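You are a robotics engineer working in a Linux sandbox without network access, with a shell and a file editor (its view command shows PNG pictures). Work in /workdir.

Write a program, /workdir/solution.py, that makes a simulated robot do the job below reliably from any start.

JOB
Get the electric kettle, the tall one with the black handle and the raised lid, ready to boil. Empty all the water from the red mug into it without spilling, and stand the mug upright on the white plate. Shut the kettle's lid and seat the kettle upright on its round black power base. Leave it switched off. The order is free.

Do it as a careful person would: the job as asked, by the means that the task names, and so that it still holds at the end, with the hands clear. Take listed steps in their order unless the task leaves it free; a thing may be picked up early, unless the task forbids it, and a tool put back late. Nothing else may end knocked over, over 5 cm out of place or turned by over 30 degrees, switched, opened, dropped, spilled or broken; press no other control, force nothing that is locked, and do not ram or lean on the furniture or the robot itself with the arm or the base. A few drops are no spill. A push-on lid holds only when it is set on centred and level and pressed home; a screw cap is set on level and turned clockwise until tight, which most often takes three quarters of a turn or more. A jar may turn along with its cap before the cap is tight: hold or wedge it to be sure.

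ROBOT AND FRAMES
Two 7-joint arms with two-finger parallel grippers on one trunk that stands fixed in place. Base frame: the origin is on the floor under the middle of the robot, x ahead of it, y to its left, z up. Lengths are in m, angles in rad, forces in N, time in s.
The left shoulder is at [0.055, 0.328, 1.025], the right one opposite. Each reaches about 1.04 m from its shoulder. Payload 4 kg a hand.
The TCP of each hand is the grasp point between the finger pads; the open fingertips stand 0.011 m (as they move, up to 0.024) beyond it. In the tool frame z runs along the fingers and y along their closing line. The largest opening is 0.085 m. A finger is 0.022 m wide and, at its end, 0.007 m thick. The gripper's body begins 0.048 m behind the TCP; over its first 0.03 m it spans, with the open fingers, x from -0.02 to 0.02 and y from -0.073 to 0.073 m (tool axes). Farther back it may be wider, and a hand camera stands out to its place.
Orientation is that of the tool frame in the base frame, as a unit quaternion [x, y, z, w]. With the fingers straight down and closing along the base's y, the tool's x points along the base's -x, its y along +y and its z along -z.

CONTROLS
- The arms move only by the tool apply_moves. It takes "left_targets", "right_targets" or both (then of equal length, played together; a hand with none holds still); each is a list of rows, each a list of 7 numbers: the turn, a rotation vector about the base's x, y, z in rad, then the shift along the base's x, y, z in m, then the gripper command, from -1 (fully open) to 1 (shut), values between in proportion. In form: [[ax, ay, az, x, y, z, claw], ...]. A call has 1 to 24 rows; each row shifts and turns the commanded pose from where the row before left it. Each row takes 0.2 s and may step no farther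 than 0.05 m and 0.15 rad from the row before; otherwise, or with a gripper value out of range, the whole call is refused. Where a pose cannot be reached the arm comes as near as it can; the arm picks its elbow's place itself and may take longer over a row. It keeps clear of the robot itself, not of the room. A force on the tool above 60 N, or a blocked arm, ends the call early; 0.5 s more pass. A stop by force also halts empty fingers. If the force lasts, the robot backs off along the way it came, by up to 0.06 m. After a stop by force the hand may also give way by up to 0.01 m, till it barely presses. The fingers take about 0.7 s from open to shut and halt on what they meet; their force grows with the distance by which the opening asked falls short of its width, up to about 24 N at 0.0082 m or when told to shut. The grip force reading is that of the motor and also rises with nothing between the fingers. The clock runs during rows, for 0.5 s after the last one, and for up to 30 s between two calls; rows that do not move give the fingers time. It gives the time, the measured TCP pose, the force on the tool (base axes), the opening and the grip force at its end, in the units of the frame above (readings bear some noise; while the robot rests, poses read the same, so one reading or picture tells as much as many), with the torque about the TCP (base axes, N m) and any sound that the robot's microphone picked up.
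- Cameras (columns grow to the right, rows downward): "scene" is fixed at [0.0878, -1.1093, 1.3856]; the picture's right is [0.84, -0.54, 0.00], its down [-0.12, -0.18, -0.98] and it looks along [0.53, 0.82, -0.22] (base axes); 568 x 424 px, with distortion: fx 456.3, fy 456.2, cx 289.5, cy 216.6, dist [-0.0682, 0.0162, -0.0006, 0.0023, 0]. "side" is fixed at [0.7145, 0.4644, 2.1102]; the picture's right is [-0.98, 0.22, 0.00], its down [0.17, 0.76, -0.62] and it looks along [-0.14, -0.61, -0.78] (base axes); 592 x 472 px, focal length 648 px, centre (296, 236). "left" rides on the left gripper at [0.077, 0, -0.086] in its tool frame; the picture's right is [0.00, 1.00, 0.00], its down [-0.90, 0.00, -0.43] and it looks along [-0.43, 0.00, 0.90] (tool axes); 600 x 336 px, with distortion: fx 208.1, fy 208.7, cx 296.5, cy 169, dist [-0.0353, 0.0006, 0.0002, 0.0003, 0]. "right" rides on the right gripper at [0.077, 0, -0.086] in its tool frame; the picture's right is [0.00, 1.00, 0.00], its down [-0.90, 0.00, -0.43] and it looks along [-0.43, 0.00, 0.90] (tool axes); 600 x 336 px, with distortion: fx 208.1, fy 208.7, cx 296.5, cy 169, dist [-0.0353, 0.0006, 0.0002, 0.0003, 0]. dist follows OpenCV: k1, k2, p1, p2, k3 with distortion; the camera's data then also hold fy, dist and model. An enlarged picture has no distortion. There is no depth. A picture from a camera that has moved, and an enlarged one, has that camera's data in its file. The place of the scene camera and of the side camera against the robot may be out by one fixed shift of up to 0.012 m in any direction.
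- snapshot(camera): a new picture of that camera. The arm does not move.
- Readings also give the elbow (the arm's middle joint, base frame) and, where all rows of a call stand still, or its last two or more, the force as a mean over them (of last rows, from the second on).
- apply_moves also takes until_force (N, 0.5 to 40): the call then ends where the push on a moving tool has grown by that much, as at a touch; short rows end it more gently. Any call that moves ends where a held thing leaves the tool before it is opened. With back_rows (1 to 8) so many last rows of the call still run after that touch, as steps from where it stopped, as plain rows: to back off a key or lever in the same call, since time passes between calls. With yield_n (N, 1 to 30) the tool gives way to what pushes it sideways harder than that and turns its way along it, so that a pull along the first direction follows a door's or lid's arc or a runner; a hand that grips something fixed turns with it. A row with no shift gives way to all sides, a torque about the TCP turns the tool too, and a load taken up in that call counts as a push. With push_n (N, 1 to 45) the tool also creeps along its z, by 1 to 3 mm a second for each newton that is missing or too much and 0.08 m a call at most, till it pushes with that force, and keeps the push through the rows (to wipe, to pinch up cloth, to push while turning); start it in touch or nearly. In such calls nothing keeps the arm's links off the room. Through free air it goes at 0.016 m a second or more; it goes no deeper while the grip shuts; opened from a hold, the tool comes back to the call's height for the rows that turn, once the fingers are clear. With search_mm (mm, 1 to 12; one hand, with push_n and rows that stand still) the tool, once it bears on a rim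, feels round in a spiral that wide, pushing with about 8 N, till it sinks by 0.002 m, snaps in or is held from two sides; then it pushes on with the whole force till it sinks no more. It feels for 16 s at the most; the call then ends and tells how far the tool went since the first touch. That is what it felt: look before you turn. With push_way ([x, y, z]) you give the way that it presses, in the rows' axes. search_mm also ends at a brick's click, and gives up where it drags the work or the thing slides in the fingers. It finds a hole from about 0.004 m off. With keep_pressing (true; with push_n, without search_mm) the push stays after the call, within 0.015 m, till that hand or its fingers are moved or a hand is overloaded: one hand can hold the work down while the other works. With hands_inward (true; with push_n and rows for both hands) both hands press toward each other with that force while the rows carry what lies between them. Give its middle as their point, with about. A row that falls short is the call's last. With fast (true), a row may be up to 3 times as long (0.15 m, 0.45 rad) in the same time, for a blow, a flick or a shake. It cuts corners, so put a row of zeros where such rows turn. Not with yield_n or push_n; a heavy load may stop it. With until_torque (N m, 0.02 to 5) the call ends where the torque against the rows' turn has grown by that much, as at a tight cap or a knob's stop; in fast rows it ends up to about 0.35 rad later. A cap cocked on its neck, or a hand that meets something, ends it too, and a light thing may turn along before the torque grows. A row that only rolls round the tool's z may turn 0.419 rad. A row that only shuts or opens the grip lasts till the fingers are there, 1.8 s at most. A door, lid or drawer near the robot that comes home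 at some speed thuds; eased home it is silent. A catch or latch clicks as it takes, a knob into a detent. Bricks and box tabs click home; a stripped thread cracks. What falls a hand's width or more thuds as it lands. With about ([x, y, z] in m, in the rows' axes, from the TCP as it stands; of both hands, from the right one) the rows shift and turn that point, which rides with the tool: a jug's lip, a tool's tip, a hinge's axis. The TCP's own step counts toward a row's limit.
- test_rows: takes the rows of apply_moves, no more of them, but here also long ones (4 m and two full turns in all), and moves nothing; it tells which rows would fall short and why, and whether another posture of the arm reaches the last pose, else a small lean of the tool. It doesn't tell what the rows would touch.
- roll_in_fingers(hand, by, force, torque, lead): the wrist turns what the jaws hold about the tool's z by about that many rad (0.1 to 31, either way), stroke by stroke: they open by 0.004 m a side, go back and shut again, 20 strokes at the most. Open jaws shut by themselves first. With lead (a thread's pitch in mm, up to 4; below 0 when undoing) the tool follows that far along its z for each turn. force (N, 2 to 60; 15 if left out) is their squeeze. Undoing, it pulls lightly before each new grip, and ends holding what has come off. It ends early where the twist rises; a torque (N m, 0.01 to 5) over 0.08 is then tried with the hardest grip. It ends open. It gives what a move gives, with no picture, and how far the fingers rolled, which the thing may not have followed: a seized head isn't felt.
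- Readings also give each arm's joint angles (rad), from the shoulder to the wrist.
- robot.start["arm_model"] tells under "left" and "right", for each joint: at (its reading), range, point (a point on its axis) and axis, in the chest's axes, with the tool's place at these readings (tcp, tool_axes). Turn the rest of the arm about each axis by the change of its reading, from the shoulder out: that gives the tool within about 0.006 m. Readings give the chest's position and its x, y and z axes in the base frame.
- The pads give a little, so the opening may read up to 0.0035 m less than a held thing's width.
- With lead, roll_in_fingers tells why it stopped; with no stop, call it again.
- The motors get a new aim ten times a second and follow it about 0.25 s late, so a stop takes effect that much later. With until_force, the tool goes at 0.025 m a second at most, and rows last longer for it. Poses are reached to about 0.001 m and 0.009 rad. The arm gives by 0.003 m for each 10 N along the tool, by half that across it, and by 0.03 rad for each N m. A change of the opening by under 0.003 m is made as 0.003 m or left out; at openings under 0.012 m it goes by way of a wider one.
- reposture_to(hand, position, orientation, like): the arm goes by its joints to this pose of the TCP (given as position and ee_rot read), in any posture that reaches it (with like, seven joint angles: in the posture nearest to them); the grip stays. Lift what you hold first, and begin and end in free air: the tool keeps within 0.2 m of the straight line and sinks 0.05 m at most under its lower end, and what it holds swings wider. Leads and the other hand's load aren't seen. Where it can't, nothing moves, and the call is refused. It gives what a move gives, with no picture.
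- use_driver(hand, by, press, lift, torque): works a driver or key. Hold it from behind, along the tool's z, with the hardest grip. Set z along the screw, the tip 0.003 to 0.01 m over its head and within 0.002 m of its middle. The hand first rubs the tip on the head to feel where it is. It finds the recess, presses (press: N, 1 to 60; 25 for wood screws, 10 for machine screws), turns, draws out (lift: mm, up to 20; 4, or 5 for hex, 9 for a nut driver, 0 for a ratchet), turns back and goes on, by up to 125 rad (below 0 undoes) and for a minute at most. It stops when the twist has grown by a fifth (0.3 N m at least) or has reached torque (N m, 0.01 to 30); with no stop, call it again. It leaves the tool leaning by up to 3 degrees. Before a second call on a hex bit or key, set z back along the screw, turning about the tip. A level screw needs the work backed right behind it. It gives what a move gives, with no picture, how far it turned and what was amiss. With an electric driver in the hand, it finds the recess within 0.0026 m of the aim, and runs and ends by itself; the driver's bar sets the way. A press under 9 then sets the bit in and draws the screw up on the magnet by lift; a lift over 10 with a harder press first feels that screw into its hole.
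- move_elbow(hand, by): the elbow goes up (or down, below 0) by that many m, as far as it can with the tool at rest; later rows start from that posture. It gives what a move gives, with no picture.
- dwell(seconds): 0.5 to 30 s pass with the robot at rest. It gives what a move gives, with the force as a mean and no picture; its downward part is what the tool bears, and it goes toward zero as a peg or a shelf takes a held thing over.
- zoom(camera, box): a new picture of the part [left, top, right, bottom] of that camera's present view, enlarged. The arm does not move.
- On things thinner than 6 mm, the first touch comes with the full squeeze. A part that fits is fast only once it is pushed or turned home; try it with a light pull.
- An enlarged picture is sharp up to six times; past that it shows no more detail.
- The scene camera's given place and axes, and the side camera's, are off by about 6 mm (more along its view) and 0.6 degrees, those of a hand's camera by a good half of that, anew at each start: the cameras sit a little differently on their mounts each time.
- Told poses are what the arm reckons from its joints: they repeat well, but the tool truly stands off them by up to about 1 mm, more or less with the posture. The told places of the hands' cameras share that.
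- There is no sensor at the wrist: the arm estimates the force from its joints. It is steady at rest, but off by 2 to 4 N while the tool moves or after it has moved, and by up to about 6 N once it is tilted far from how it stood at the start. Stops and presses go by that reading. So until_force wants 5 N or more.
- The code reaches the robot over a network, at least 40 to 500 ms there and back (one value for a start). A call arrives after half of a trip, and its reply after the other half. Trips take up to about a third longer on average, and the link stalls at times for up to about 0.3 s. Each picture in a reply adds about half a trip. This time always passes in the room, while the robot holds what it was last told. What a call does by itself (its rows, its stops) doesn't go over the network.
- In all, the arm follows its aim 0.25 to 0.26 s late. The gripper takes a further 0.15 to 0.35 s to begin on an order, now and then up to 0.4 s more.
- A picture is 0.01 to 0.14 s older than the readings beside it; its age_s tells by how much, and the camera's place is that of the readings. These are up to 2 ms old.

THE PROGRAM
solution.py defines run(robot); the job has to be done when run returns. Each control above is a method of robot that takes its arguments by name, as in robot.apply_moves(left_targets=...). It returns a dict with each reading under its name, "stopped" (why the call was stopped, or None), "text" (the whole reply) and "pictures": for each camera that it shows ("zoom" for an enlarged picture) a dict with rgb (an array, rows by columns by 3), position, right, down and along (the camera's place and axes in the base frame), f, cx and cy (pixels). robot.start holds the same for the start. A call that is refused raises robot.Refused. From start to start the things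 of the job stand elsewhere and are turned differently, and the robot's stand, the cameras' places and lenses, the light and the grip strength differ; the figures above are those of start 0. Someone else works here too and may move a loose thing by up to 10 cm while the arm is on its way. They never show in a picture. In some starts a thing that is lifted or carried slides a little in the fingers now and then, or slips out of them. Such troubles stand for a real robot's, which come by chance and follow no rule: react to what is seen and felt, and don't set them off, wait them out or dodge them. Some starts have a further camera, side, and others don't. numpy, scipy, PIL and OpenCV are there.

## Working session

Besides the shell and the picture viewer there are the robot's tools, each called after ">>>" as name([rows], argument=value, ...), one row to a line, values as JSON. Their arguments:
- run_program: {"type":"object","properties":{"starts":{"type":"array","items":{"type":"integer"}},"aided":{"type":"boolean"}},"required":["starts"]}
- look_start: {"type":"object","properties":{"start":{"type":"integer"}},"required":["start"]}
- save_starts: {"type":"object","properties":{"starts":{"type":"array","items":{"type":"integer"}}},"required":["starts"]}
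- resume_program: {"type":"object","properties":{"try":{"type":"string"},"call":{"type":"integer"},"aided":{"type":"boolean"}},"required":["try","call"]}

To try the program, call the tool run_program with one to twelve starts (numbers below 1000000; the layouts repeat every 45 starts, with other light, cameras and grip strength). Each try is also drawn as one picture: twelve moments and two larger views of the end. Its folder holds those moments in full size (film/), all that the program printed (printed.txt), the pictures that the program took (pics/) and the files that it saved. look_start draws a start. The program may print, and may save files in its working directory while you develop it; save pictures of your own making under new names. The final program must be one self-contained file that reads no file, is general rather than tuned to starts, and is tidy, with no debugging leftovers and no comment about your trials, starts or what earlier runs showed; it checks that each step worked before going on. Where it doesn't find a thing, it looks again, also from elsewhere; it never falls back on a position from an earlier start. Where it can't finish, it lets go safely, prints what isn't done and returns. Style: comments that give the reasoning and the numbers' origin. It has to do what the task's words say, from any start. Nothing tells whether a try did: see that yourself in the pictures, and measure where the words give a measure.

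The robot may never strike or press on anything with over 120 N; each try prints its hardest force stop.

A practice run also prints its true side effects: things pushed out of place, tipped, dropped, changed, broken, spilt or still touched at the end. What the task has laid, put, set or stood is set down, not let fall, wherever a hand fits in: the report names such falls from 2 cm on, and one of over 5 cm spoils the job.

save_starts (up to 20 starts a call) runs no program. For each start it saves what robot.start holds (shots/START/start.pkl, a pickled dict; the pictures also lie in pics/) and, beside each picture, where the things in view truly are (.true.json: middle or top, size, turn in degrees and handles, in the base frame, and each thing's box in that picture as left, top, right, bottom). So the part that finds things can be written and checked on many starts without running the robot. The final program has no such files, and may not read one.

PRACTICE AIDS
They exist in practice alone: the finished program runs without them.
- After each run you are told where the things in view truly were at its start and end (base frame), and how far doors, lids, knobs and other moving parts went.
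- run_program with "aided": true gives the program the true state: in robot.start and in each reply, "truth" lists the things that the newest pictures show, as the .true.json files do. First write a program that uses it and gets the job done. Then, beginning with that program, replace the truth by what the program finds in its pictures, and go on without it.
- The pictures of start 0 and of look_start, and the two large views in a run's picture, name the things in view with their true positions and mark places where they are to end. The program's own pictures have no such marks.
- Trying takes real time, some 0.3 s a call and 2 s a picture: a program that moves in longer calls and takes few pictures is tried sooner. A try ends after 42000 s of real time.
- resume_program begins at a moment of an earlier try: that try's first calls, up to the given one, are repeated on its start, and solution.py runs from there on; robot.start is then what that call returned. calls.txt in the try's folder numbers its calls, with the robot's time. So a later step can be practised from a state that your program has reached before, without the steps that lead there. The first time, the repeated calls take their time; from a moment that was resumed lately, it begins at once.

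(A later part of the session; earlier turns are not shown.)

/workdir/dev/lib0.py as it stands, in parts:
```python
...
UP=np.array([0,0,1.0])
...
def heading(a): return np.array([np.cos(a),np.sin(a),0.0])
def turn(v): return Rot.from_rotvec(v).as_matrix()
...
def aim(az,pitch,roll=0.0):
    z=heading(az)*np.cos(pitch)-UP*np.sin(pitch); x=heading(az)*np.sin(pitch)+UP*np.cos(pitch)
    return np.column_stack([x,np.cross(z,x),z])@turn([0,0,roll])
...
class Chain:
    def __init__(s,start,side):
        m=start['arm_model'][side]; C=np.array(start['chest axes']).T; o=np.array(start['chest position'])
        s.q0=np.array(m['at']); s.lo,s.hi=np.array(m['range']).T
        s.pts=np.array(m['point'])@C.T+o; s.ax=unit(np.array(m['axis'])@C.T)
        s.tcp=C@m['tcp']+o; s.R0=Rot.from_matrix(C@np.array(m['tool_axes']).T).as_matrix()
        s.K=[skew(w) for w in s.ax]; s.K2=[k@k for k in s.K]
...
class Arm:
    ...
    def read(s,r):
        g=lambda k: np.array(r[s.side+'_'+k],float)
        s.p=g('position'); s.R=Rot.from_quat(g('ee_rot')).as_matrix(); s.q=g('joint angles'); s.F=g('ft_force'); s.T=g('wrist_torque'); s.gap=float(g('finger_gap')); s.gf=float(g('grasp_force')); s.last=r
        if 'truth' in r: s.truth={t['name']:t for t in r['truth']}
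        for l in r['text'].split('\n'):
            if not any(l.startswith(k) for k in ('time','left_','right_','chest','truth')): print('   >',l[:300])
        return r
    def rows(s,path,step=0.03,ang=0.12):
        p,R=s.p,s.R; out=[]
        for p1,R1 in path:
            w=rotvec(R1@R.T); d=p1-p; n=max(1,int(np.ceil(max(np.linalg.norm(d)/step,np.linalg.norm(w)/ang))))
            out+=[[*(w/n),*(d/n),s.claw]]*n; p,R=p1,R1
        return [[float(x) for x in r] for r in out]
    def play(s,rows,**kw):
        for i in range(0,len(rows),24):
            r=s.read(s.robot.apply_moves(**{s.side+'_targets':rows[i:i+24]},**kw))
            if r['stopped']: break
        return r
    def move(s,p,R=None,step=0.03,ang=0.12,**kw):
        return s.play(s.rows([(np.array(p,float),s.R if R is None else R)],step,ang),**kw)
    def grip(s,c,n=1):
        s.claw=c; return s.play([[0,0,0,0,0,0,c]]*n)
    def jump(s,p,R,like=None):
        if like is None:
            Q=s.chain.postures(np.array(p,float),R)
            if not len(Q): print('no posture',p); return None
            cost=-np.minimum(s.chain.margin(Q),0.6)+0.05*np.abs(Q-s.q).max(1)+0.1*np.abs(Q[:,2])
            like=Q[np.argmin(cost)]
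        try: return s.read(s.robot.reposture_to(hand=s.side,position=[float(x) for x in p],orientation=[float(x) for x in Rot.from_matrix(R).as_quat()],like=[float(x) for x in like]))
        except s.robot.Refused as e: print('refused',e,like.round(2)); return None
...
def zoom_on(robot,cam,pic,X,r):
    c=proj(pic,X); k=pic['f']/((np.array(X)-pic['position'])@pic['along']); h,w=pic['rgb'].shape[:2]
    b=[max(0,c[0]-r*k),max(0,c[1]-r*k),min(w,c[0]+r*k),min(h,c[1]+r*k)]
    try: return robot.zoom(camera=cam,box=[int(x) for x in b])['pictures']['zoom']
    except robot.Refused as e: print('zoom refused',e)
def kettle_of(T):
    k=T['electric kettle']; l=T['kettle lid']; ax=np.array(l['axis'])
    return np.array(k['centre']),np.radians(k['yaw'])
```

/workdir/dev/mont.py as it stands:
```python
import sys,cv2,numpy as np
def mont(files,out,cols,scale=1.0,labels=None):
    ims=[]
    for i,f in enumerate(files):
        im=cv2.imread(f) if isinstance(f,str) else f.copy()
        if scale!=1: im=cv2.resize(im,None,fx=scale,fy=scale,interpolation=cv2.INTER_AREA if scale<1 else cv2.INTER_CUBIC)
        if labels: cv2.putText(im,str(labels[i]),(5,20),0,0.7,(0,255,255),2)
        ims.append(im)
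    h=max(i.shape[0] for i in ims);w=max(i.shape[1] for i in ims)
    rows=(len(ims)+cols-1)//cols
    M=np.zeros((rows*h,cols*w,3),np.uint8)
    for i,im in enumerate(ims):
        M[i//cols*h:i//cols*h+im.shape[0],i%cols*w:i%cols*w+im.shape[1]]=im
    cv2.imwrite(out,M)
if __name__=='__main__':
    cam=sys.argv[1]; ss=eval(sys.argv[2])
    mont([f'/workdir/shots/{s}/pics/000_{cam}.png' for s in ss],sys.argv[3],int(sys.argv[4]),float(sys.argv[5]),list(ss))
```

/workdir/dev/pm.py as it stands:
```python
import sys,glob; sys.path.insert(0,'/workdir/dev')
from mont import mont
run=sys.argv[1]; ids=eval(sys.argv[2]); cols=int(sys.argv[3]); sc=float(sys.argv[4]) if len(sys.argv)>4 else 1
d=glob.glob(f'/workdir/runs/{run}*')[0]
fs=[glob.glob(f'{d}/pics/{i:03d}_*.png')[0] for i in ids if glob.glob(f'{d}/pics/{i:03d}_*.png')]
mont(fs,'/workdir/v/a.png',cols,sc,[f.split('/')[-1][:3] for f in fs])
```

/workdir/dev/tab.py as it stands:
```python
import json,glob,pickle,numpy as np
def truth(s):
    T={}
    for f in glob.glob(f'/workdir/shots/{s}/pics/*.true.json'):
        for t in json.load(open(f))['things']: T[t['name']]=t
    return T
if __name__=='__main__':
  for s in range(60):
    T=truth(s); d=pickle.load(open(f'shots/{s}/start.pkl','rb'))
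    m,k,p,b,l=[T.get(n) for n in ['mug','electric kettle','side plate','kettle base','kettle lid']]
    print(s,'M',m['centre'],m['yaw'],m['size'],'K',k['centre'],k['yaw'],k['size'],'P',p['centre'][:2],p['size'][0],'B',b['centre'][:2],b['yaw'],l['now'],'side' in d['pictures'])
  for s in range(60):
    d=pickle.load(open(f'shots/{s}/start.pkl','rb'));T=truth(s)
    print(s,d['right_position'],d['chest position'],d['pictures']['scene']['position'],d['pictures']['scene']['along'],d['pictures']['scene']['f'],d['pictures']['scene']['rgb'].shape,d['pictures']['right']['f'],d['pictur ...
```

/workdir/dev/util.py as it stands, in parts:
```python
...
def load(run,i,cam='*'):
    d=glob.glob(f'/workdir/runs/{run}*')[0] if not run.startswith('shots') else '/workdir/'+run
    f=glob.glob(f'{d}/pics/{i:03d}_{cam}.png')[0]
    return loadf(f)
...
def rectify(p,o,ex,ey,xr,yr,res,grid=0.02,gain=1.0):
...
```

```bash
cd /workdir; grep -v "joints allow" runs/006_start27/printed.txt | head -44; sed -i "s/('time','left_','right_','chest','truth')/('time','left_','right_','chest','truth','right joints','left joints')/" dev/lib0.py; python3 dev/pm.py 006 "range(1,80)" 5 0.6
```

```text
pre t 13.8 p [0.4762 0.0308 1.2681] F [ 2.7 -0.9  1.9] T [0.19 0.16 0.08] gap 0.0381 0.1 | [0.588, 0.015, 1.031] 172.0 0 lid 81.9 None
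near t 15.4 p [0.5246 0.024  1.2319] F [ 2.1 -1.1  1.4] T [ 0.3   0.24 -0.17] gap 0.0381 0.1 | [0.588, 0.015, 1.031] 172.0 0 lid 81.9 None
al 82 t 16.4 p [0.5369 0.0224 1.2295] F [ 2.6 -0.8  0.7] T [ 0.12  0.21 -0.1 ] gap 0.0381 0.1 | [0.588, 0.015, 1.031] 172.0 0 lid 81.9 None
al 74 t 17.5 p [0.5475 0.0205 1.2306] F [ 2.  -0.7  1. ] T [ 0.14  0.09 -0.06] gap 0.0381 0.1 | [0.588, 0.015, 1.031] 172.0 0 lid 78.3 None
al 66 t 18.6 p [0.5586 0.0194 1.229 ] F [ 1.9 -0.2  0.6] T [ 0.07  0.   -0.25] gap 0.0381 0.1 | [0.588, 0.015, 1.031] 172.0 0 lid 3.0 None
al 58 t 20.0 p [0.5683 0.0177 1.2256] F [ 2.1 -0.7  1.1] T [ 0.15  0.15 -0.04] gap 0.0381 0.1 | [0.588, 0.015, 1.031] 172.0 0 lid 3.0 None
al 50 t 21.1 p [0.5779 0.0157 1.223 ] F [ 1.9 -1.3  1.7] T [0.21 0.1  0.03] gap 0.0381 0.1 | [0.588, 0.015, 1.031] 172.0 0 lid 3.0 None
al 42 t 22.2 p [0.5876 0.0157 1.216 ] F [ 2.1 -0.3  2.2] T [ 0.09  0.31 -0.03] gap 0.0381 0.1 | [0.588, 0.015, 1.031] 172.0 0 lid 3.0 None
al 34 t 23.3 p [0.5951 0.0138 1.2109] F [ 2.8 -0.3  0.9] T [ 0.15  0.17 -0.09] gap 0.0381 0.1 | [0.588, 0.015, 1.031] 172.0 0 lid 3.0 None
al 26 t 24.7 p [0.6036 0.0126 1.2013] F [ 4.1 -0.2  1.1] T [ 0.17  0.26 -0.08] gap 0.0381 0.1 | [0.588, 0.015, 1.031] 172.0 0 lid 3.0 None
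al 18 t 25.8 p [0.6091 0.0117 1.1933] F [ 2.5 -0.2  1.8] T [ 0.15  0.39 -0.2 ] gap 0.0381 0.0 | [0.588, 0.015, 1.031] 172.0 0 lid 3.0 None
al 10 t 26.9 p [0.6141 0.0113 1.1844] F [ 1.4 -0.4  1.4] T [0.15 0.26 0.09] gap 0.0381 0.1 | [0.588, 0.015, 1.031] 172.0 0 lid 3.0 None
press t 28.1 p [0.6138 0.0115 1.1802] F [1.7 0.5 1.5] T [ 0.12  0.25 -0.02] gap 0.0381 0.1 | [0.588, 0.015, 1.031] 172.0 0 lid 3.0 None
press t 28.9 p [0.6138 0.0118 1.1772] F [1.9 0.6 1.8] T [ 0.16  0.2  -0.02] gap 0.0381 0.0 | [0.588, 0.015, 1.031] 172.0 0 lid 3.0 None
press t 29.8 p [0.6136 0.0122 1.173 ] F [1.3 0.1 2.8] T [ 0.13  0.09 -0.02] gap 0.0381 0.2 | [0.588, 0.015, 1.031] 172.0 0 lid 2.9 None
press t 30.7 p [0.614  0.0117 1.1724] F [3.4 0.2 6.6] T [ 0.08  0.13 -0.14] gap 0.0381 0.1 | [0.588, 0.015, 1.031] 172.0 0 lid 2.6 None
press t 31.6 p [0.6141 0.0112 1.1719] F [ 3.3  0.  11.1] T [ 0.08  0.24 -0.06] gap 0.0384 0.1 | [0.588, 0.015, 1.031] 172.0 0 lid 2.4 None
press t 32.5 p [0.6146 0.0109 1.1716] F [ 3.1 -0.3 14.4] T [-0.06  0.17 -0.09] gap 0.0384 0.4 | [0.588, 0.015, 1.031] 172.0 0 lid 2.1 None
   > heard: click
press t 33.4 p [0.6146 0.011  1.1696] F [ 3.6 -0.1 16.8] T [-0.02  0.14  0.03] gap 0.0387 1.0 | [0.588, 0.015, 1.031] 172.0 0 lid 0.5 None
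off t 34.9 p [0.6137 0.0117 1.2069] F [ 2.  -0.7  0.8] T [ 0.25  0.15 -0.09] gap 0.0381 0.0 | [0.588, 0.015, 1.031] 172.0 0 lid -0.0 None
--- at 45 t 41.2 p [0.5154 0.0254 1.1117] F [ 2.6 -0.8  1. ] T [0.3  0.13 0.04] gap 0.0853 0.0 | [0.588, 0.015, 1.031] 172.0 0 lid -0.0 None
gripped t 42.9 p [0.5153 0.0255 1.1117] F [ 2.4 -0.5  1. ] T [0.09 0.25 0.27] gap 0.0257 38.0 | [0.588, 0.015, 1.031] 172.0 0 lid -0.0 None
lift1 t 44.8 p [0.5165 0.0254 1.1315] F [  3.5  -0.8 -10. ] T [ 0.23  0.27 -0.3 ] gap 0.0257 36.9 | [0.579, 0.016, 1.041] 172.0 7 lid -0.0 None
lift2 t 46.6 p [0.5149 0.0256 1.1717] F [  2.5  -0.2 -11.1] T [ 0.2   0.4  -0.27] gap 0.0257 37.5 | [0.534, 0.023, 1.064] 172.0 31 lid -0.0 None
dwell t 50.3 p [0.515  0.0253 1.1718] F [  2.4  -0.1 -11.1] T [ 0.22  0.41 -0.27] gap 0.0257 38.3 | [0.534, 0.023, 1.064] 172.0 31 lid -0.0 None
down t 53.9 p [0.511  0.0299 1.1434] F [-7.   1.6 32.5] T [ 0.36  0.38 -0.2 ] gap 0.0245 28.3 | [0.527, 0.026, 1.062] 170.0 28 lid -0.0 None
off t 57.6 p [0.4636 0.029  1.1361] F [-2.1 -1.2  1. ] T [ 0.34  0.26 -0.01] gap 0.0856 0.1 | [0.474, 0.022, 1.038] 178.0 5 lid -0.0 None
   > right hand out of reach, approached as far as the arm can: row 7 (row 7: the arm would meet the robot's body; short by 0.012 m and 0.052 rad)
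--- at 0 t 62.2 p [0.3909 0.0244 1.0692] F [ 4.1 -1.   1.2] T [ 0.06 -0.22 -0.01] gap 0.0853 0.2 | [0.467, 0.021, 1.031] 179.0 0 lid -0.0 None
gripped t 64.1 p [0.3908 0.0236 1.0695] F [ 3.3 -3.7  1.6] T [-0.07  0.03  0.02] gap 0.0251 37.7 | [0.466, 0.022, 1.031] 179.0 0 lid -0.0 None
lift1 t 66.1 p [0.3919 0.0268 1.0904] F [ 4.8 -1.1 -8.7] T [ 0.15  0.   -0.42] gap 0.0251 37.8 | [0.462, 0.024, 1.042] 178.0 7 lid -0.0 None
lift2 t 67.6 p [0.3912 0.0239 1.129 ] F [ 4.4  0.  -9.9] T [ 0.1   0.17 -0.41] gap 0.0251 38.0 | [0.443, 0.023, 1.06] 179.0 24 lid -0.0 None
dwell t 71.2 p [0.3911 0.0241 1.129 ] F [ 4.1  0.  -8.7] T [ 0.12  0.14 -0.4 ] gap 0.0251 37.9 | [0.442, 0.023, 1.06] 179.0 24 lid -0.0 None
down t 74.6 p [0.3887 0.0274 1.0744] F [-0.1 -0.1  0.9] T [ 0.04 -0.32  0.04] gap 0.0251 38.2 | [0.462, 0.023, 1.033] 177.0 1 lid -0.0 None
   > right hand out of reach, approached as far as the arm can: row 3 (row 3: the arm would meet the robot's body; short by 0.004 m and 0.0 rad)
off t 78.9 p [0.3168 0.0266 1.0664] F [ 4.8 -0.7  1.3] T [ 0.25 -0.1   0.  ] gap 0.0853 0.0 | [0.46, 0.024, 1.031] 177.0 0 lid -0.0 None
--- at 60 t 84.0 p [0.4071 0.0255 1.12  ] F [ 0.9 -0.1  1. ] T [ 0.08  0.01 -0.05] gap 0.0853 0.1 | [0.46, 0.024, 1.031] 177.0 0 lid -0.0 None
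gripped t 85.9 p [0.407 0.026 1.12 ] F [ 1.7 -0.2  1. ] T [0.09 0.24 0.07] gap 0.0257 38.0 | [0.459, 0.023, 1.031] 177.0 0 lid -0.0 None
lift1 t 87.9 p [0.4071 0.0271 1.1398] F [  3.7  -0.2 -11.9] T [ 0.36  0.57 -0.29] gap 0.0257 38.3 | [0.445, 0.025, 1.044] 177.0 8 lid -0.0 None
lift2 t 89.5 p [0.4082 0.0269 1.1755] F [  1.1   0.1 -13. ] T [ 0.13  0.24 -0.18] gap 0.026 37.1 | [0.423, 0.025, 1.052] 176.0 15 lid -0.0 None
dwell t 93.2 p [0.4082 0.0271 1.1759] F [  1.3  -0.1 -13.6] T [ 0.14  0.23 -0.18] gap 0.026 38.0 | [0.423, 0.025, 1.052] 176.0 16 lid -0.0 None
down t 96.6 p [0.4035 0.0308 1.1395] F [-3.8  2.5 16.2] T [ 0.1   0.12 -0.15] gap 0.026 38.0 | [0.448, 0.029, 1.031] 177.0 0 lid -0.0 None
off t 101.0 p [0.3688 0.025  1.1734] F [ 1.5 -0.4  0.1] T [ 0.24  0.2  -0.04] gap 0.0853 0.1 | [0.448, 0.029, 1.031] 177.0 0 lid -0.0 None
```

View /workdir/v/a.png

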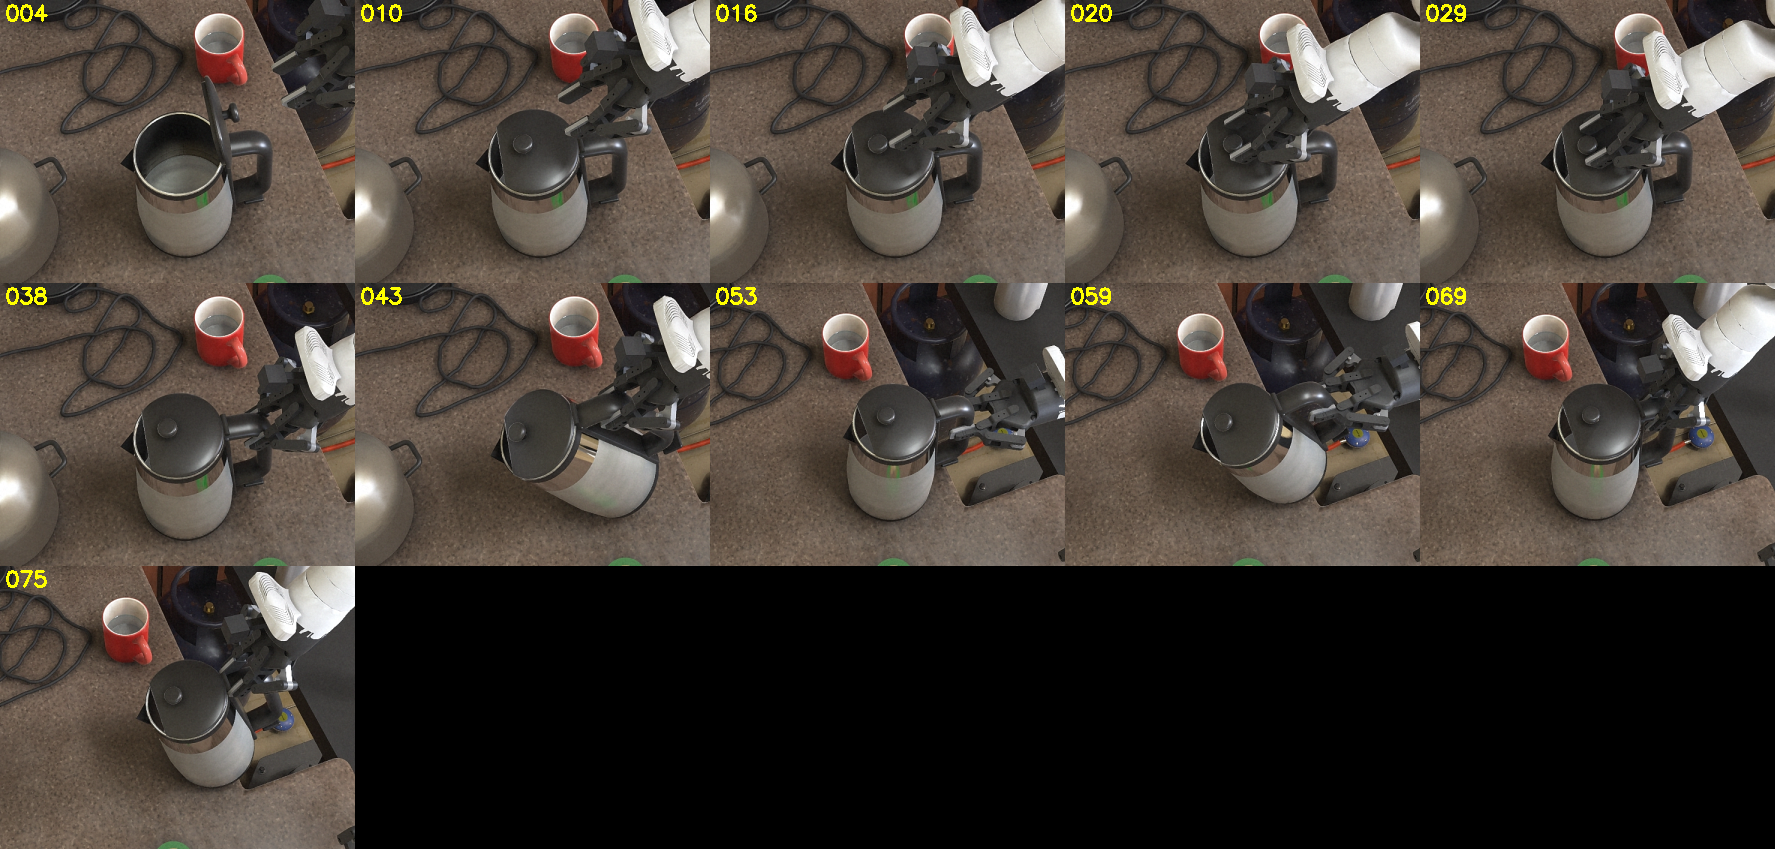

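```bash
cd /workdir
sed -n 28,36p runs/006_start27/calls.txt | cut -c1-100
cat > dev/e3.py <<'E'
def run(robot):
    r=Arm(robot,'right'); D=np.radians
    def st(tag):
        T=r.truth; k=T.get('electric kettle',{}); l=T.get('kettle lid',{})
        print(tag,'p',r.p.round(4),'F',r.F,'T',r.T,'gap',r.gap,r.gf,'|',k.get('centre'),k.get('yaw'),k.get('tilt'),r.last['stopped'])
    def side():
        zoom_on(robot,'side',side_pic,K+[0,0,0.18],0.2)
    side_pic=robot.snapshot(camera='side')['pictures']['side']
    r.move(r.p+[0,0,0.05])
    for name,pitch,roll,rr,zz,deep,claw in [('side top',0,90,0.080,0.207,0.003,-0.3),('side corner',0,45,0.103,0.193,0.003,-0.2),('side top 30',30,90,0.080,0.207,0.003,-0.3),('side vert',0,0,0.113,0.16,0.003,-0.1),('side vert 40',40,0,0.113,0.14,0.003,-0.1)]:
        K,yaw=kettle_of(r.truth); h=heading(yaw); K=K-0.027*h; K[2]=0.92
        R=aim(yaw-np.pi/2,D(pitch),0)
        R=R@turn([0,0,D(-roll)])
        if R[:,0]@h<-0.1: R=aim(yaw-np.pi/2,D(pitch),D(roll))
        g=K+rr*h+[0,0,zz]+deep*R[:,2]
        r.grip(claw)
        pre=g-0.08*R[:,2]
        if name=='side top': r.jump(pre+[0,0,0.1],R)
        r.move(pre,R); r.move(g,R,step=0.015); r.read(robot.dwell(seconds=0.5)); st(f'--- {name}')
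        r.grip(1); st('gripped'); side()
        r.move(g+[0,0,0.07],R,step=0.008); r.read(robot.dwell(seconds=3)); st('dwell'); side()
        th=D(r.truth['electric kettle']['tilt'])
        low=zz*np.cos(th)+(rr+0.062)*np.sin(th); fw=(rr+0.062)*np.cos(th)-zz*np.sin(th)
        r.move(g+[0,0,low-zz],R,step=0.008); E=r.p-fw*h; E[2]=0.92; st('touch')
        p0=r.p.copy(); ax=np.cross(UP,h)
        r.play(r.rows([(E+turn(ax*a)@(p0-E),R) for a in np.linspace(0,th,8)[1:]])); st('down')
        r.grip(claw); r.move(r.p-0.08*R[:,2],R); st('off')
E
cat dev/lib0.py dev/e3.py > solution.py; sed -i "s/m=start\['arm_model'\]/m=start['arm_model']/" solution.py
```

```text
28 38.7 s apply_moves
29 40.0 s apply_moves
30 41.2 s dwell
31 42.9 s apply_moves
32 43.0 s zoom
33 44.8 s apply_moves
34 46.6 s apply_moves
35 50.3 s dwell
36 50.5 s zoom
```

>>> resume_program(try="006_start27", call=31, aided=true)

```text
start 27: the program ran to its end; ended at 171 s after 68 calls; force stops 0; side effects: none; picture: runs/007_start27/film.png
truly, at the start (base frame, m): mug middle [0.485, -0.198, 0.967], turned 102.0 degrees; electric kettle middle [0.588, 0.015, 1.031], turned 172.0 degrees; side plate middle [0.515, -0.518, 0.93], turned 91.0 degrees; kettle lid middle [0.569, 0.018, 1.195], turned to 81.9 degrees (shut 0.0, open 82.0); kettle base middle [0.72, -0.473, 0.931], turned 2.0 degrees; hob screw middle [0.536, 0.3, 0.923], turned -87.0 degrees; hob screw middle [0.54, 0.39, 0.928], turned -90.0 degrees; hob screw middle [0.562, 0.332, 0.923], turned 47.0 degrees; insulating tape middle [0.55, 0.17, 0.929], turned -90.0 degrees; hob screw middle [0.654, 0.37, 0.932], turned -90.0 degrees; screw dish middle [0.67, 0.37, 0.933], turned -90.0 degrees; kettle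 cord middle [0.671, -0.308, 0.927]; hob screw middle [0.68, 0.356, 0.932], turned -90.0 degrees; hob screw middle [0.674, 0.385, 0.927], turned 48.0 degrees; tool drawer middle [0.465, 0.369, 0.774], slid to 0.0 (shut 0.0, open 0.42); cooker knob middle [0.675, 0.2, 0.931], turned 178.0 degrees
truly, at the end (base frame, m): mug middle [0.485, -0.198, 0.967], turned 102.0 degrees; electric kettle middle [0.398, 0.135, 1.031], turned 148.0 degrees; side plate middle [0.515, -0.518, 0.93], turned 91.0 degrees; kettle lid middle [0.422, 0.119, 1.139], turned to -0.0 degrees (shut 0.0, open 82.0); kettle base middle [0.72, -0.473, 0.931], turned 2.0 degrees; kettle switch middle [0.341, 0.17, 0.942], turned to 0.0 degrees (shut 0.0, open 14.0); hob screw middle [0.536, 0.3, 0.923], turned -87.0 degrees; hob screw middle [0.54, 0.39, 0.928], turned -90.0 degrees; hob screw middle [0.562, 0.332, 0.923], turned 47.0 degrees; insulating tape middle [0.55, 0.17, 0.929], turned -90.0 degrees; blanking cap middle [0.57, 0.52, 0.944], turned -90.0 degrees; gas union middle [0.57, 0.52, 0.935], turned -90.0 degrees; hob screw middle [0.654, 0.37, 0.932], turned -90.0 degrees; screw dish middle [0.67, 0.37, 0.933], turned -90.0 degrees; hob screw middle [0.68, 0.356, 0.932], turned -90.0 degrees; hob screw middle [0.674, 0.385, 0.927], turned 48.0 degrees
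truly, parts that move: kettle lid turns from 0 (shut) to 82 (open) degrees: 81.9 at the start, -0 to 81.9 on the way, -0 at the end; tool drawer slides from 0 (shut) to 420 (open) mm: 0 at the start, 0 to 0 on the way, 0 at the end; kettle switch turns from 0 (shut) to 14 (open) degrees: -0 at the start, -0 to -0 on the way, 0 at the end
7 0.4 0.6] T [ 0.11 -0.13  0.01] gap 0.0555 0.0 | [0.507, 0.05, 1.031] 149.0 0 None
gripped p [0.4645 0.0789 1.124 ] F [5.1 2.  1.9] T [-0.79 -0.64  0.42] gap 0.0276 37.6 | [0.508, 0.051, 1.031] 147.0 0 None
dwell p [0.4613 0.0803 1.1966] F [  1.9   1.3 -14.4] T [0.12 0.26 0.06] gap 0.0267 37.7 | [0.484, 0.085, 1.084] 167.0 20 None
touch p [0.4624 0.0801 1.1667] F [ 0.8  2.2 -9.8] T [ 0.19 -0.02  0.12] gap 0.0267 37.4 | [0.489, 0.084, 1.055] 168.0 18 None
down p [0.3945 0.1222 1.1359] F [ 4.8  2.3 -1.5] T [-0.31 -1.12  0.52] gap 0.0267 38.2 | [0.442, 0.11, 1.034] 150.0 2 None
off p [0.3579 0.0616 1.1676] F [1.4 1.6 1.1] T [-0.05  0.11 -0.07] gap 0.0552 0.1 | [0.439, 0.113, 1.031] 150.0 0 None
   > right hand out of reach, approached as far as the arm can: row 11 (row 11: joint 4 at its end (1 is at the shoulder); short by 0.006 m and 0.105 rad)
--- side vert p [0.3661 0.159  1.0795] F [2.9 1.1 0.4] T [ 0.04 -0.35  0.22] gap 0.0471 0.0 | [0.439, 0.113, 1.031] 150.0 0 None
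gripped p [0.3685 0.1575 1.079 ] F [ 6.1 -2.  -0.2] T [ 0.14 -0.16  0.35] gap 0.0257 37.8 | [0.438, 0.114, 1.031] 149.0 1 None
dwell p [0.363  0.1604 1.1496] F [  2.7   1.3 -13.3] T [0.59 0.91 0.  ] gap 0.0301 38.0 | [0.424, 0.122, 1.086] 150.0 9 None
touch p [0.3653 0.1589 1.107 ] F [ 0.9  1.4 -8.7] T [0.32 0.66 0.29] gap 0.0301 37.9 | [0.426, 0.119, 1.044] 149.0 9 None
down p [0.3425 0.1724 1.0838] F [3.4 1.3 3. ] T [ 0.37 -0.03  0.26] gap 0.0257 38.0 | [0.412, 0.128, 1.031] 149.0 1 None
   > right hand out of reach, approached as far as the arm can: row 2 (row 2: joint 4 at its end (1 is at the shoulder); short by 0.016 m and 0.0 rad)
off p [0.3245 0.1393 1.0812] F [3.2 0.6 1. ] T [ 0.07 -0.14  0.36] gap 0.0468 0.1 | [0.414, 0.128, 1.031] 149.0 0 None
--- side vert 40 p [0.342  0.1743 1.0578] F [1.7 0.6 0.8] T [ 0.06 -0.11  0.22] gap 0.0468 0.1 | [0.414, 0.128, 1.031] 149.0 0 None
gripped p [0.3443 0.1728 1.0579] F [ 3.9 -0.7  0.1] T [0.27 0.19 0.  ] gap 0.0257 38.5 | [0.413, 0.128, 1.031] 149.0 1 None
dwell p [0.3391 0.1756 1.1289] F [  1.3   0.6 -14.2] T [ 0.78  1.14 -0.01] gap 0.0291 35.9 | [0.404, 0.131, 1.093] 148.0 5 None
touch p [0.3413 0.1741 1.0726] F [  1.7   1.2 -10. ] T [0.4  0.94 0.26] gap 0.0295 35.8 | [0.406, 0.128, 1.037] 147.0 4 None
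down p [0.3306 0.1799 1.0615] F [ 3.3 -0.3  0.1] T [0.51 0.19 0.18] gap 0.0264 37.4 | [0.398, 0.134, 1.031] 148.0 0 None
off p [0.2987 0.1288 1.1086] F [0.8 0.7 1.1] T [ 0.    0.17 -0.08] gap 0.0468 0.0 | [0.398, 0.135, 1.031] 148.0 0 None
```

```bash
cd /workdir; head -24 runs/007_start27/printed.txt | cut -c1-200;  python3 dev/pm.py 007 "range(1,120)" 4 0.7
```

```text
--- side top p [0.5098 0.0266 1.1277] F [3.  0.  0.1] T [-0.11 -0.28  0.45] gap 0.0552 0.0 | [0.562, 0.015, 1.031] 171.0 0 None
gripped p [0.512  0.0253 1.1262] F [ 4.6 -0.6 -5.6] T [-0.21 -1.14  0.14] gap 0.0285 38.2 | [0.561, 0.015, 1.032] 171.0 1 None
dwell p [0.508  0.0269 1.1973] F [  1.5   0.6 -15.4] T [ 0.4   0.42 -0.07] gap 0.0264 38.2 | [0.543, 0.02, 1.096] 172.0 9 None
touch p [0.5101 0.0264 1.1485] F [  1.4   1.9 -14.6] T [0.24 0.6  0.2 ] gap 0.0264 37.9 | [0.547, 0.018, 1.048] 171.0 8 None
down p [0.4758 0.0322 1.131 ] F [ 3.7  0.  -5.2] T [-0.09 -0.87  0.25] gap 0.026 37.7 | [0.521, 0.023, 1.035] 171.0 2 None
off p [ 0.4628 -0.0473  1.1289] F [0.8 0.  0.7] T [-0.11 -0.06  0.13] gap 0.0555 0.0 | [0.517, 0.024, 1.031] 171.0 0 None
--- side corner p [0.4418 0.0388 1.1139] F [-1.4 -1.3  0.4] T [ 0.32 -0.53  0.2 ] gap 0.0515 0.0 | [0.507, 0.05, 1.031] 148.0 0 None
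gripped p [0.4422 0.0388 1.1136] F [ 1.7  0.6 -0.9] T [ 0.1  -0.15  0.25] gap 0.0 26.4 | [0.507, 0.05, 1.031] 148.0 0 None
dwell p [0.4424 0.039  1.1827] F [ 3.   1.2 -0.8] T [ 0.08 -0.21  0.16] gap 0.0 25.7 | [0.507, 0.05, 1.031] 148.0 0 None
touch p [0.4426 0.0385 1.1131] F [ 2.3  1.  -0.4] T [ 0.19 -0.02  0.54] gap 0.0 26.6 | [0.507, 0.05, 1.031] 148.0 0 None
down p [0.4426 0.0385 1.1134] F [2.1 0.9 0. ] T [ 0.03 -0.18  0.5 ] gap 0.0 25.3 | [0.507, 0.05, 1.031] 148.0 0 None
off p [ 0.4297 -0.0409  1.1136] F [2.  0.7 0.3] T [-0.15 -0.17  0.2 ] gap 0.0515 0.1 | [0.507, 0.05, 1.031] 149.0 0 None
--- side top 30 p [0.4627 0.0792 1.1251] F [0.7 0.4 0.6] T [ 0.11 -0.13  0.01] gap 0.0555 0.0 | [0.507, 0.05, 1.031] 149.0 0 None
gripped p [0.4645 0.0789 1.124 ] F [5.1 2.  1.9] T [-0.79 -0.64  0.42] gap 0.0276 37.6 | [0.508, 0.051, 1.031] 147.0 0 None
dwell p [0.4613 0.0803 1.1966] F [  1.9   1.3 -14.4] T [0.12 0.26 0.06] gap 0.0267 37.7 | [0.484, 0.085, 1.084] 167.0 20 None
touch p [0.4624 0.0801 1.1667] F [ 0.8  2.2 -9.8] T [ 0.19 -0.02  0.12] gap 0.0267 37.4 | [0.489, 0.084, 1.055] 168.0 18 None
down p [0.3945 0.1222 1.1359] F [ 4.8  2.3 -1.5] T [-0.31 -1.12  0.52] gap 0.0267 38.2 | [0.442, 0.11, 1.034] 150.0 2 None
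off p [0.3579 0.0616 1.1676] F [1.4 1.6 1.1] T [-0.05  0.11 -0.07] gap 0.0552 0.1 | [0.439, 0.113, 1.031] 150.0 0 None
   > right hand out of reach, approached as far as the arm can: row 11 (row 11: joint 4 at its end (1 is at the shoulder); short by 0.006 m and 0.105 rad)
--- side vert p [0.3661 0.159  1.0795] F [2.9 1.1 0.4] T [ 0.04 -0.35  0.22] gap 0.0471 0.0 | [0.439, 0.113, 1.031] 150.0 0 None
gripped p [0.3685 0.1575 1.079 ] F [ 6.1 -2.  -0.2] T [ 0.14 -0.16  0.35] gap 0.0257 37.8 | [0.438, 0.114, 1.031] 149.0 1 None
dwell p [0.363  0.1604 1.1496] F [  2.7   1.3 -13.3] T [0.59 0.91 0.  ] gap 0.0301 38.0 | [0.424, 0.122, 1.086] 150.0 9 None
touch p [0.3653 0.1589 1.107 ] F [ 0.9  1.4 -8.7] T [0.32 0.66 0.29] gap 0.0301 37.9 | [0.426, 0.119, 1.044] 149.0 9 None
down p [0.3425 0.1724 1.0838] F [3.4 1.3 3. ] T [ 0.37 -0.03  0.26] gap 0.0257 38.0 | [0.412, 0.128, 1.031] 149.0 1 None
```

View /workdir/v/a.png

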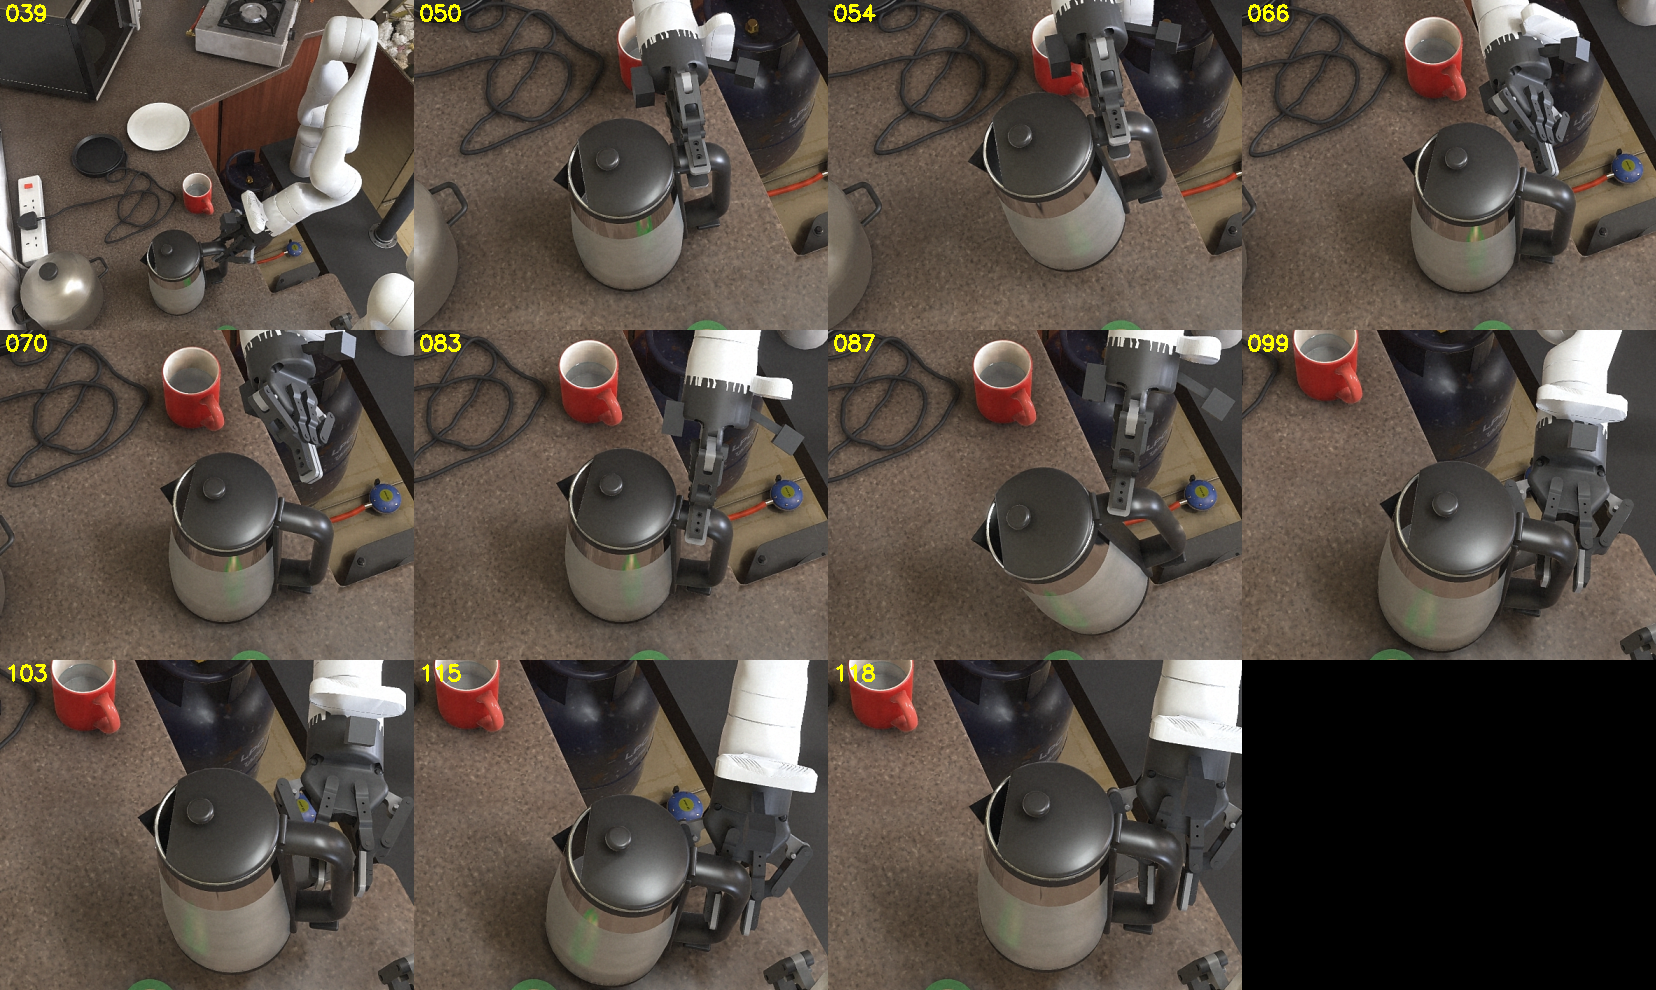

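```bash
cd /workdir
python3 - <<'E'
import sys,pickle; sys.path.insert(0,'/workdir/dev')
from util import *
from tab import truth
from mont import mont
for s in range(45):
    T=truth(s); print(s,[ (T[n]['centre'][:2],T[n].get('yaw')) for n in ['insulating tape'] if n in T], T['kettle base']['tilt'],T['kettle base']['foot_top_z'], T['side plate']['tilt'],end=' | ')
ims=[];L=[2,5,8,18,36,53,34,45]
for s in L:
    p=load(f'shots/{s}',0,'scene' if s not in(8,36) else 'side')
    ims.append(rectify(p,np.array([0,0,0.92]),np.array([0,-1,0.]),np.array([1.,0,0]),(-0.3,1.1),(0.2,1.25),0.003,grid=0.1,gain=0.8))
mont(ims,'/workdir/v/a.png',4,labels=L)
E
```

```text
0 [([0.6, 0.12], -90.0)] 0 [0.92, 0.943] 0 | 1 [([0.55, 0.17], -90.0)] 6 [0.918, 0.959] 0 | 2 [([0.6, 0.17], -90.0)] 0 [0.92, 0.943] 0 | 3 [([0.55, 0.17], -90.0)] 0 [0.92, 0.943] 0 | 4 [([0.6, 0.12], -90.0)] 0 [0.92, 0.943] 0 | 5 [([0.7, 0.22], -90.0)] 0 [0.92, 0.943] 0 | 6 [([0.6, 0.12], -90.0)] 0 [0.92, 0.943] 0 | 7 [] 171 [0.918, 0.969] 0 | 8 [([0.5, -0.08], -90.0)] 0 [0.92, 0.943] 0 | 9 [([0.6, 0.17], -90.0)] 0 [0.92, 0.943] 0 | 10 [([0.6, 0.17], -90.0)] 0 [0.92, 0.943] 0 | 11 [([0.6, 0.17], -90.0)] 0 [0.92, 0.943] 0 | 12 [([0.6, 0.17], -90.0)] 0 [0.92, 0.943] 0 | 13 [([0.55, 0.12], -90.0)] 5 [0.917, 0.958] 0 | 14 [([0.6, 0.17], -90.0)] 0 [0.92, 0.943] 0 | 15 [([0.55, 0.17], -90.0)] 9 [0.913, 0.971] 0 | 16 [([0.6, 0.12], -90.0)] 0 [0.92, 0.943] 0 | 17 [([0.6, 0.17], -90.0)] 0 [0.92, 0.943] 0 | 18 [([0.7, 0.22], -90.0)] 5 [0.916, 0.959] 0 | 19 [([0.6, 0.12], -90.0)] 0 [0.92, 0.943] 0 | 20 [([0.6, 0.17], -90.0)] 3 [0.918, 0.953] 0 | 21 [([0.55, 0.12], -90.0)] 0 [0.92, 0.943] 0 | 22 [([0.7, 0.22], -90.0)] 0 [0.92, 0.943] 0 | 23 [([0.6, 0.12], -90.0)] 177 [0.919, 0.951] 0 | 24 [([0.55, 0.12], -90.0)] 0 [0.92, 0.943] 0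 | 25 [([0.55, 0.17], -90.0)] 0 [0.92, 0.943] 0 | 26 [([0.55, 0.17], -90.0)] 0 [0.92, 0.943] 0 | 27 [([0.55, 0.17], -90.0)] 0 [0.92, 0.943] 0 | 28 [([0.7, 0.22], -90.0)] 2 [0.919, 0.948] 0 | 29 [] 0 [0.92, 0.943] 0 | 30 [([0.7, 0.22], -90.0)] 1 [0.92, 0.945] 0 | 31 [([0.7, 0.22], -90.0)] 2 [0.919, 0.949] 0 | 32 [([0.6, 0.12], -90.0)] 0 [0.92, 0.943] 0 | 33 [([0.55, 0.17], -90.0)] 0 [0.92, 0.943] 0 | 34 [([0.7, 0.22], -90.0)] 0 [0.92, 0.943] 0 | 35 [([0.6, 0.12], -90.0)] 0 [0.92, 0.943] 0 | 36 [([0.7, 0.22], -90.0)] 10 [0.916, 0.971] 0 | 37 [] 0 [0.92, 0.943] 0 | 38 [([0.55, 0.12], -90.0)] 169 [0.915, 0.978] 0 | 39 [([0.55, 0.17], -90.0)] 10 [0.913, 0.971] 0 | 40 [([0.7, 0.22], -90.0)] 0 [0.92, 0.943] 0 | 41 [([0.7, 0.22], -90.0)] 0 [0.92, 0.943] 0 | 42 [] 0 [0.92, 0.943] 0 | 43 [([0.6, 0.12], -90.0)] 0 [0.92, 0.943] 0 | 44 [([0.6, 0.12], -90.0)] 1 [0.919, 0.945] 0 | 
```

View /workdir/v/a.png

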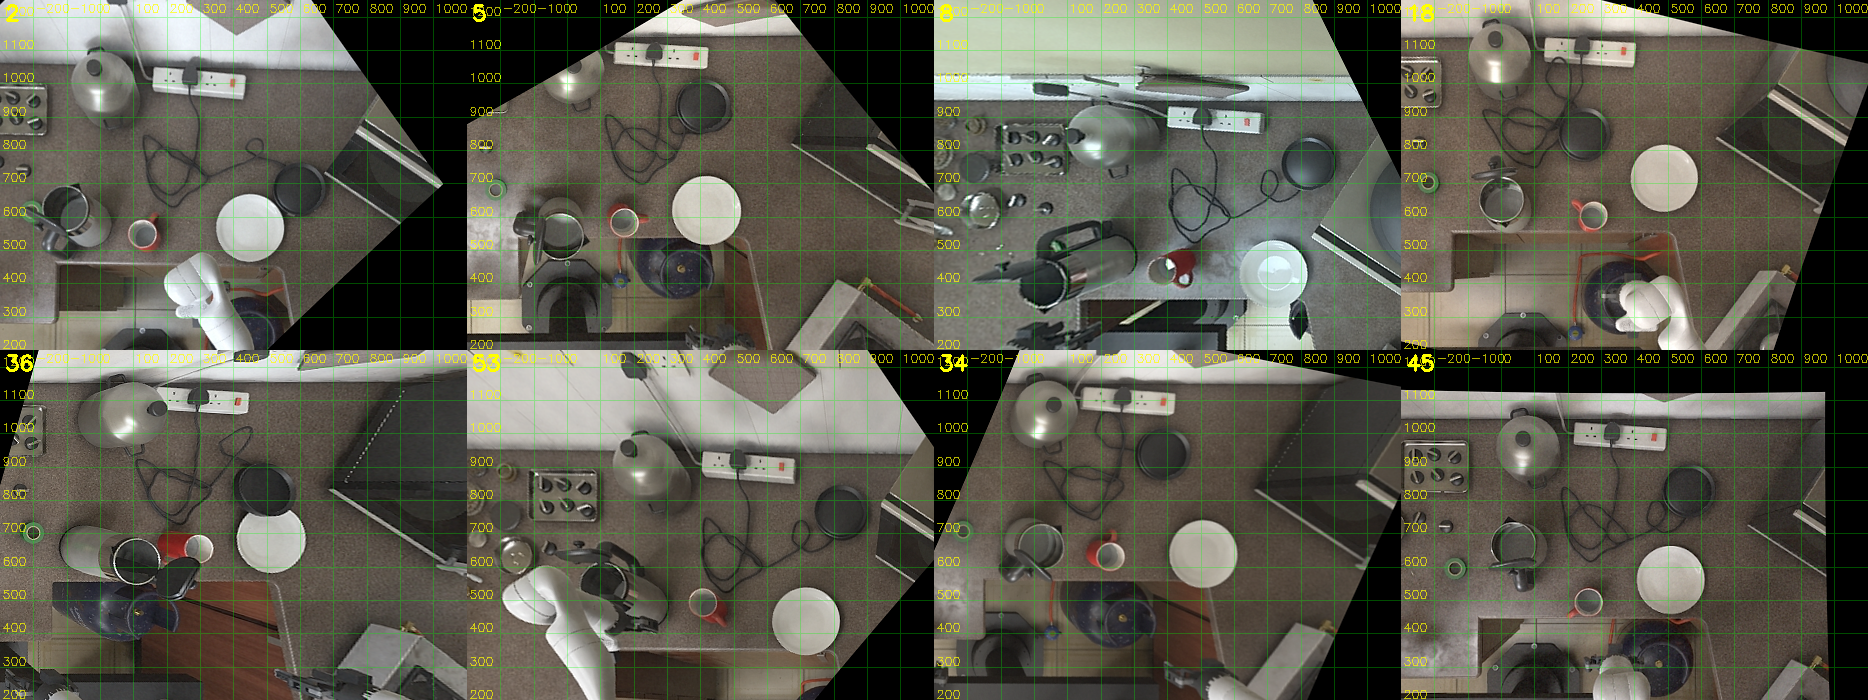

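```bash
cd /workdir
cat > dev/e4.py <<'E'
def run(robot):
    r=Arm(robot,'right'); T=r.truth; D=np.radians
    B=np.array(T['kettle base']['centre']); print(T['kettle base'])
    r.jump([0.45,-0.33,1.35],aim(0,D(50)))
    for az,pitch,d in [(0,50,0.25),(10,20,0.17)]:
        R=aim(D(az),D(pitch)); p=B-heading(D(az))*d*np.cos(D(pitch+5))+UP*(d*np.sin(D(pitch+5))+0.06)
        r.move(p,R); pic=robot.snapshot(camera='right')['pictures']['right']; zoom_on(robot,'right',pic,B,0.1)
E
cat dev/lib0.py dev/e4.py > solution.py
```

```text
(no output)
```

>>> save_starts(starts=[60,63,65,68,73,76,81,83,84,97,113,128,142,158,173,91,105,126,129,103])

```text
shots/60: start.pkl, pics/000_scene.true.json, pics/000_right.true.json, pics/000_left.true.json, pics/000_side.true.json
shots/63: start.pkl, pics/000_scene.true.json, pics/000_right.true.json, pics/000_left.true.json, pics/000_side.true.json
shots/65: start.pkl, pics/000_scene.true.json, pics/000_right.true.json, pics/000_left.true.json, pics/000_side.true.json
shots/68: start.pkl, pics/000_scene.true.json, pics/000_right.true.json, pics/000_left.true.json, pics/000_side.true.json
shots/73: start.pkl, pics/000_scene.true.json, pics/000_right.true.json, pics/000_left.true.json, pics/000_side.true.json
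shots/76: start.pkl, pics/000_scene.true.json, pics/000_right.true.json, pics/000_left.true.json, pics/000_side.true.json
shots/81: start.pkl, pics/000_scene.true.json, pics/000_right.true.json, pics/000_left.true.json, pics/000_side.true.json
shots/83: start.pkl, pics/000_scene.true.json, pics/000_right.true.json, pics/000_left.true.json, pics/000_side.true.json
shots/84: start.pkl, pics/000_scene.true.json, pics/000_right.true.json, pics/000_left.true.json, pics/000_side.true.json
shots/97: start.pkl, pics/000_scene.true.json, pics/000_right.true.json, pics/000_left.true.json, pics/000_side.true.json
shots/113: start.pkl, pics/000_scene.true.json, pics/000_right.true.json, pics/000_left.true.json, pics/000_side.true.json
shots/128: start.pkl, pics/000_scene.true.json, pics/000_right.true.json, pics/000_left.true.json, pics/000_side.true.json
shots/142: start.pkl, pics/000_scene.true.json, pics/000_right.true.json, pics/000_left.true.json, pics/000_side.true.json
shots/158: start.pkl, pics/000_scene.true.json, pics/000_right.true.json, pics/000_left.true.json, pics/000_side.true.json
shots/173: start.pkl, pics/000_scene.true.json, pics/000_right.true.json, pics/000_left.true.json, pics/000_side.true.json
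shots/91: start.pkl, pics/000_scene.true.json, pics/000_right.true.json, pics/000_left.true.json, pics/000_side.true.json
shots/105: start.pkl, pics/000_scene.true.json, pics/000_right.true.json, pics/000_left.true.json, pics/000_side.true.json
shots/126: start.pkl, pics/000_scene.true.json, pics/000_right.true.json, pics/000_left.true.json, pics/000_side.true.json
shots/129: start.pkl, pics/000_scene.true.json, pics/000_right.true.json, pics/000_left.true.json, pics/000_side.true.json
shots/103: start.pkl, pics/000_scene.true.json, pics/000_right.true.json, pics/000_left.true.json, pics/000_side.true.json
```

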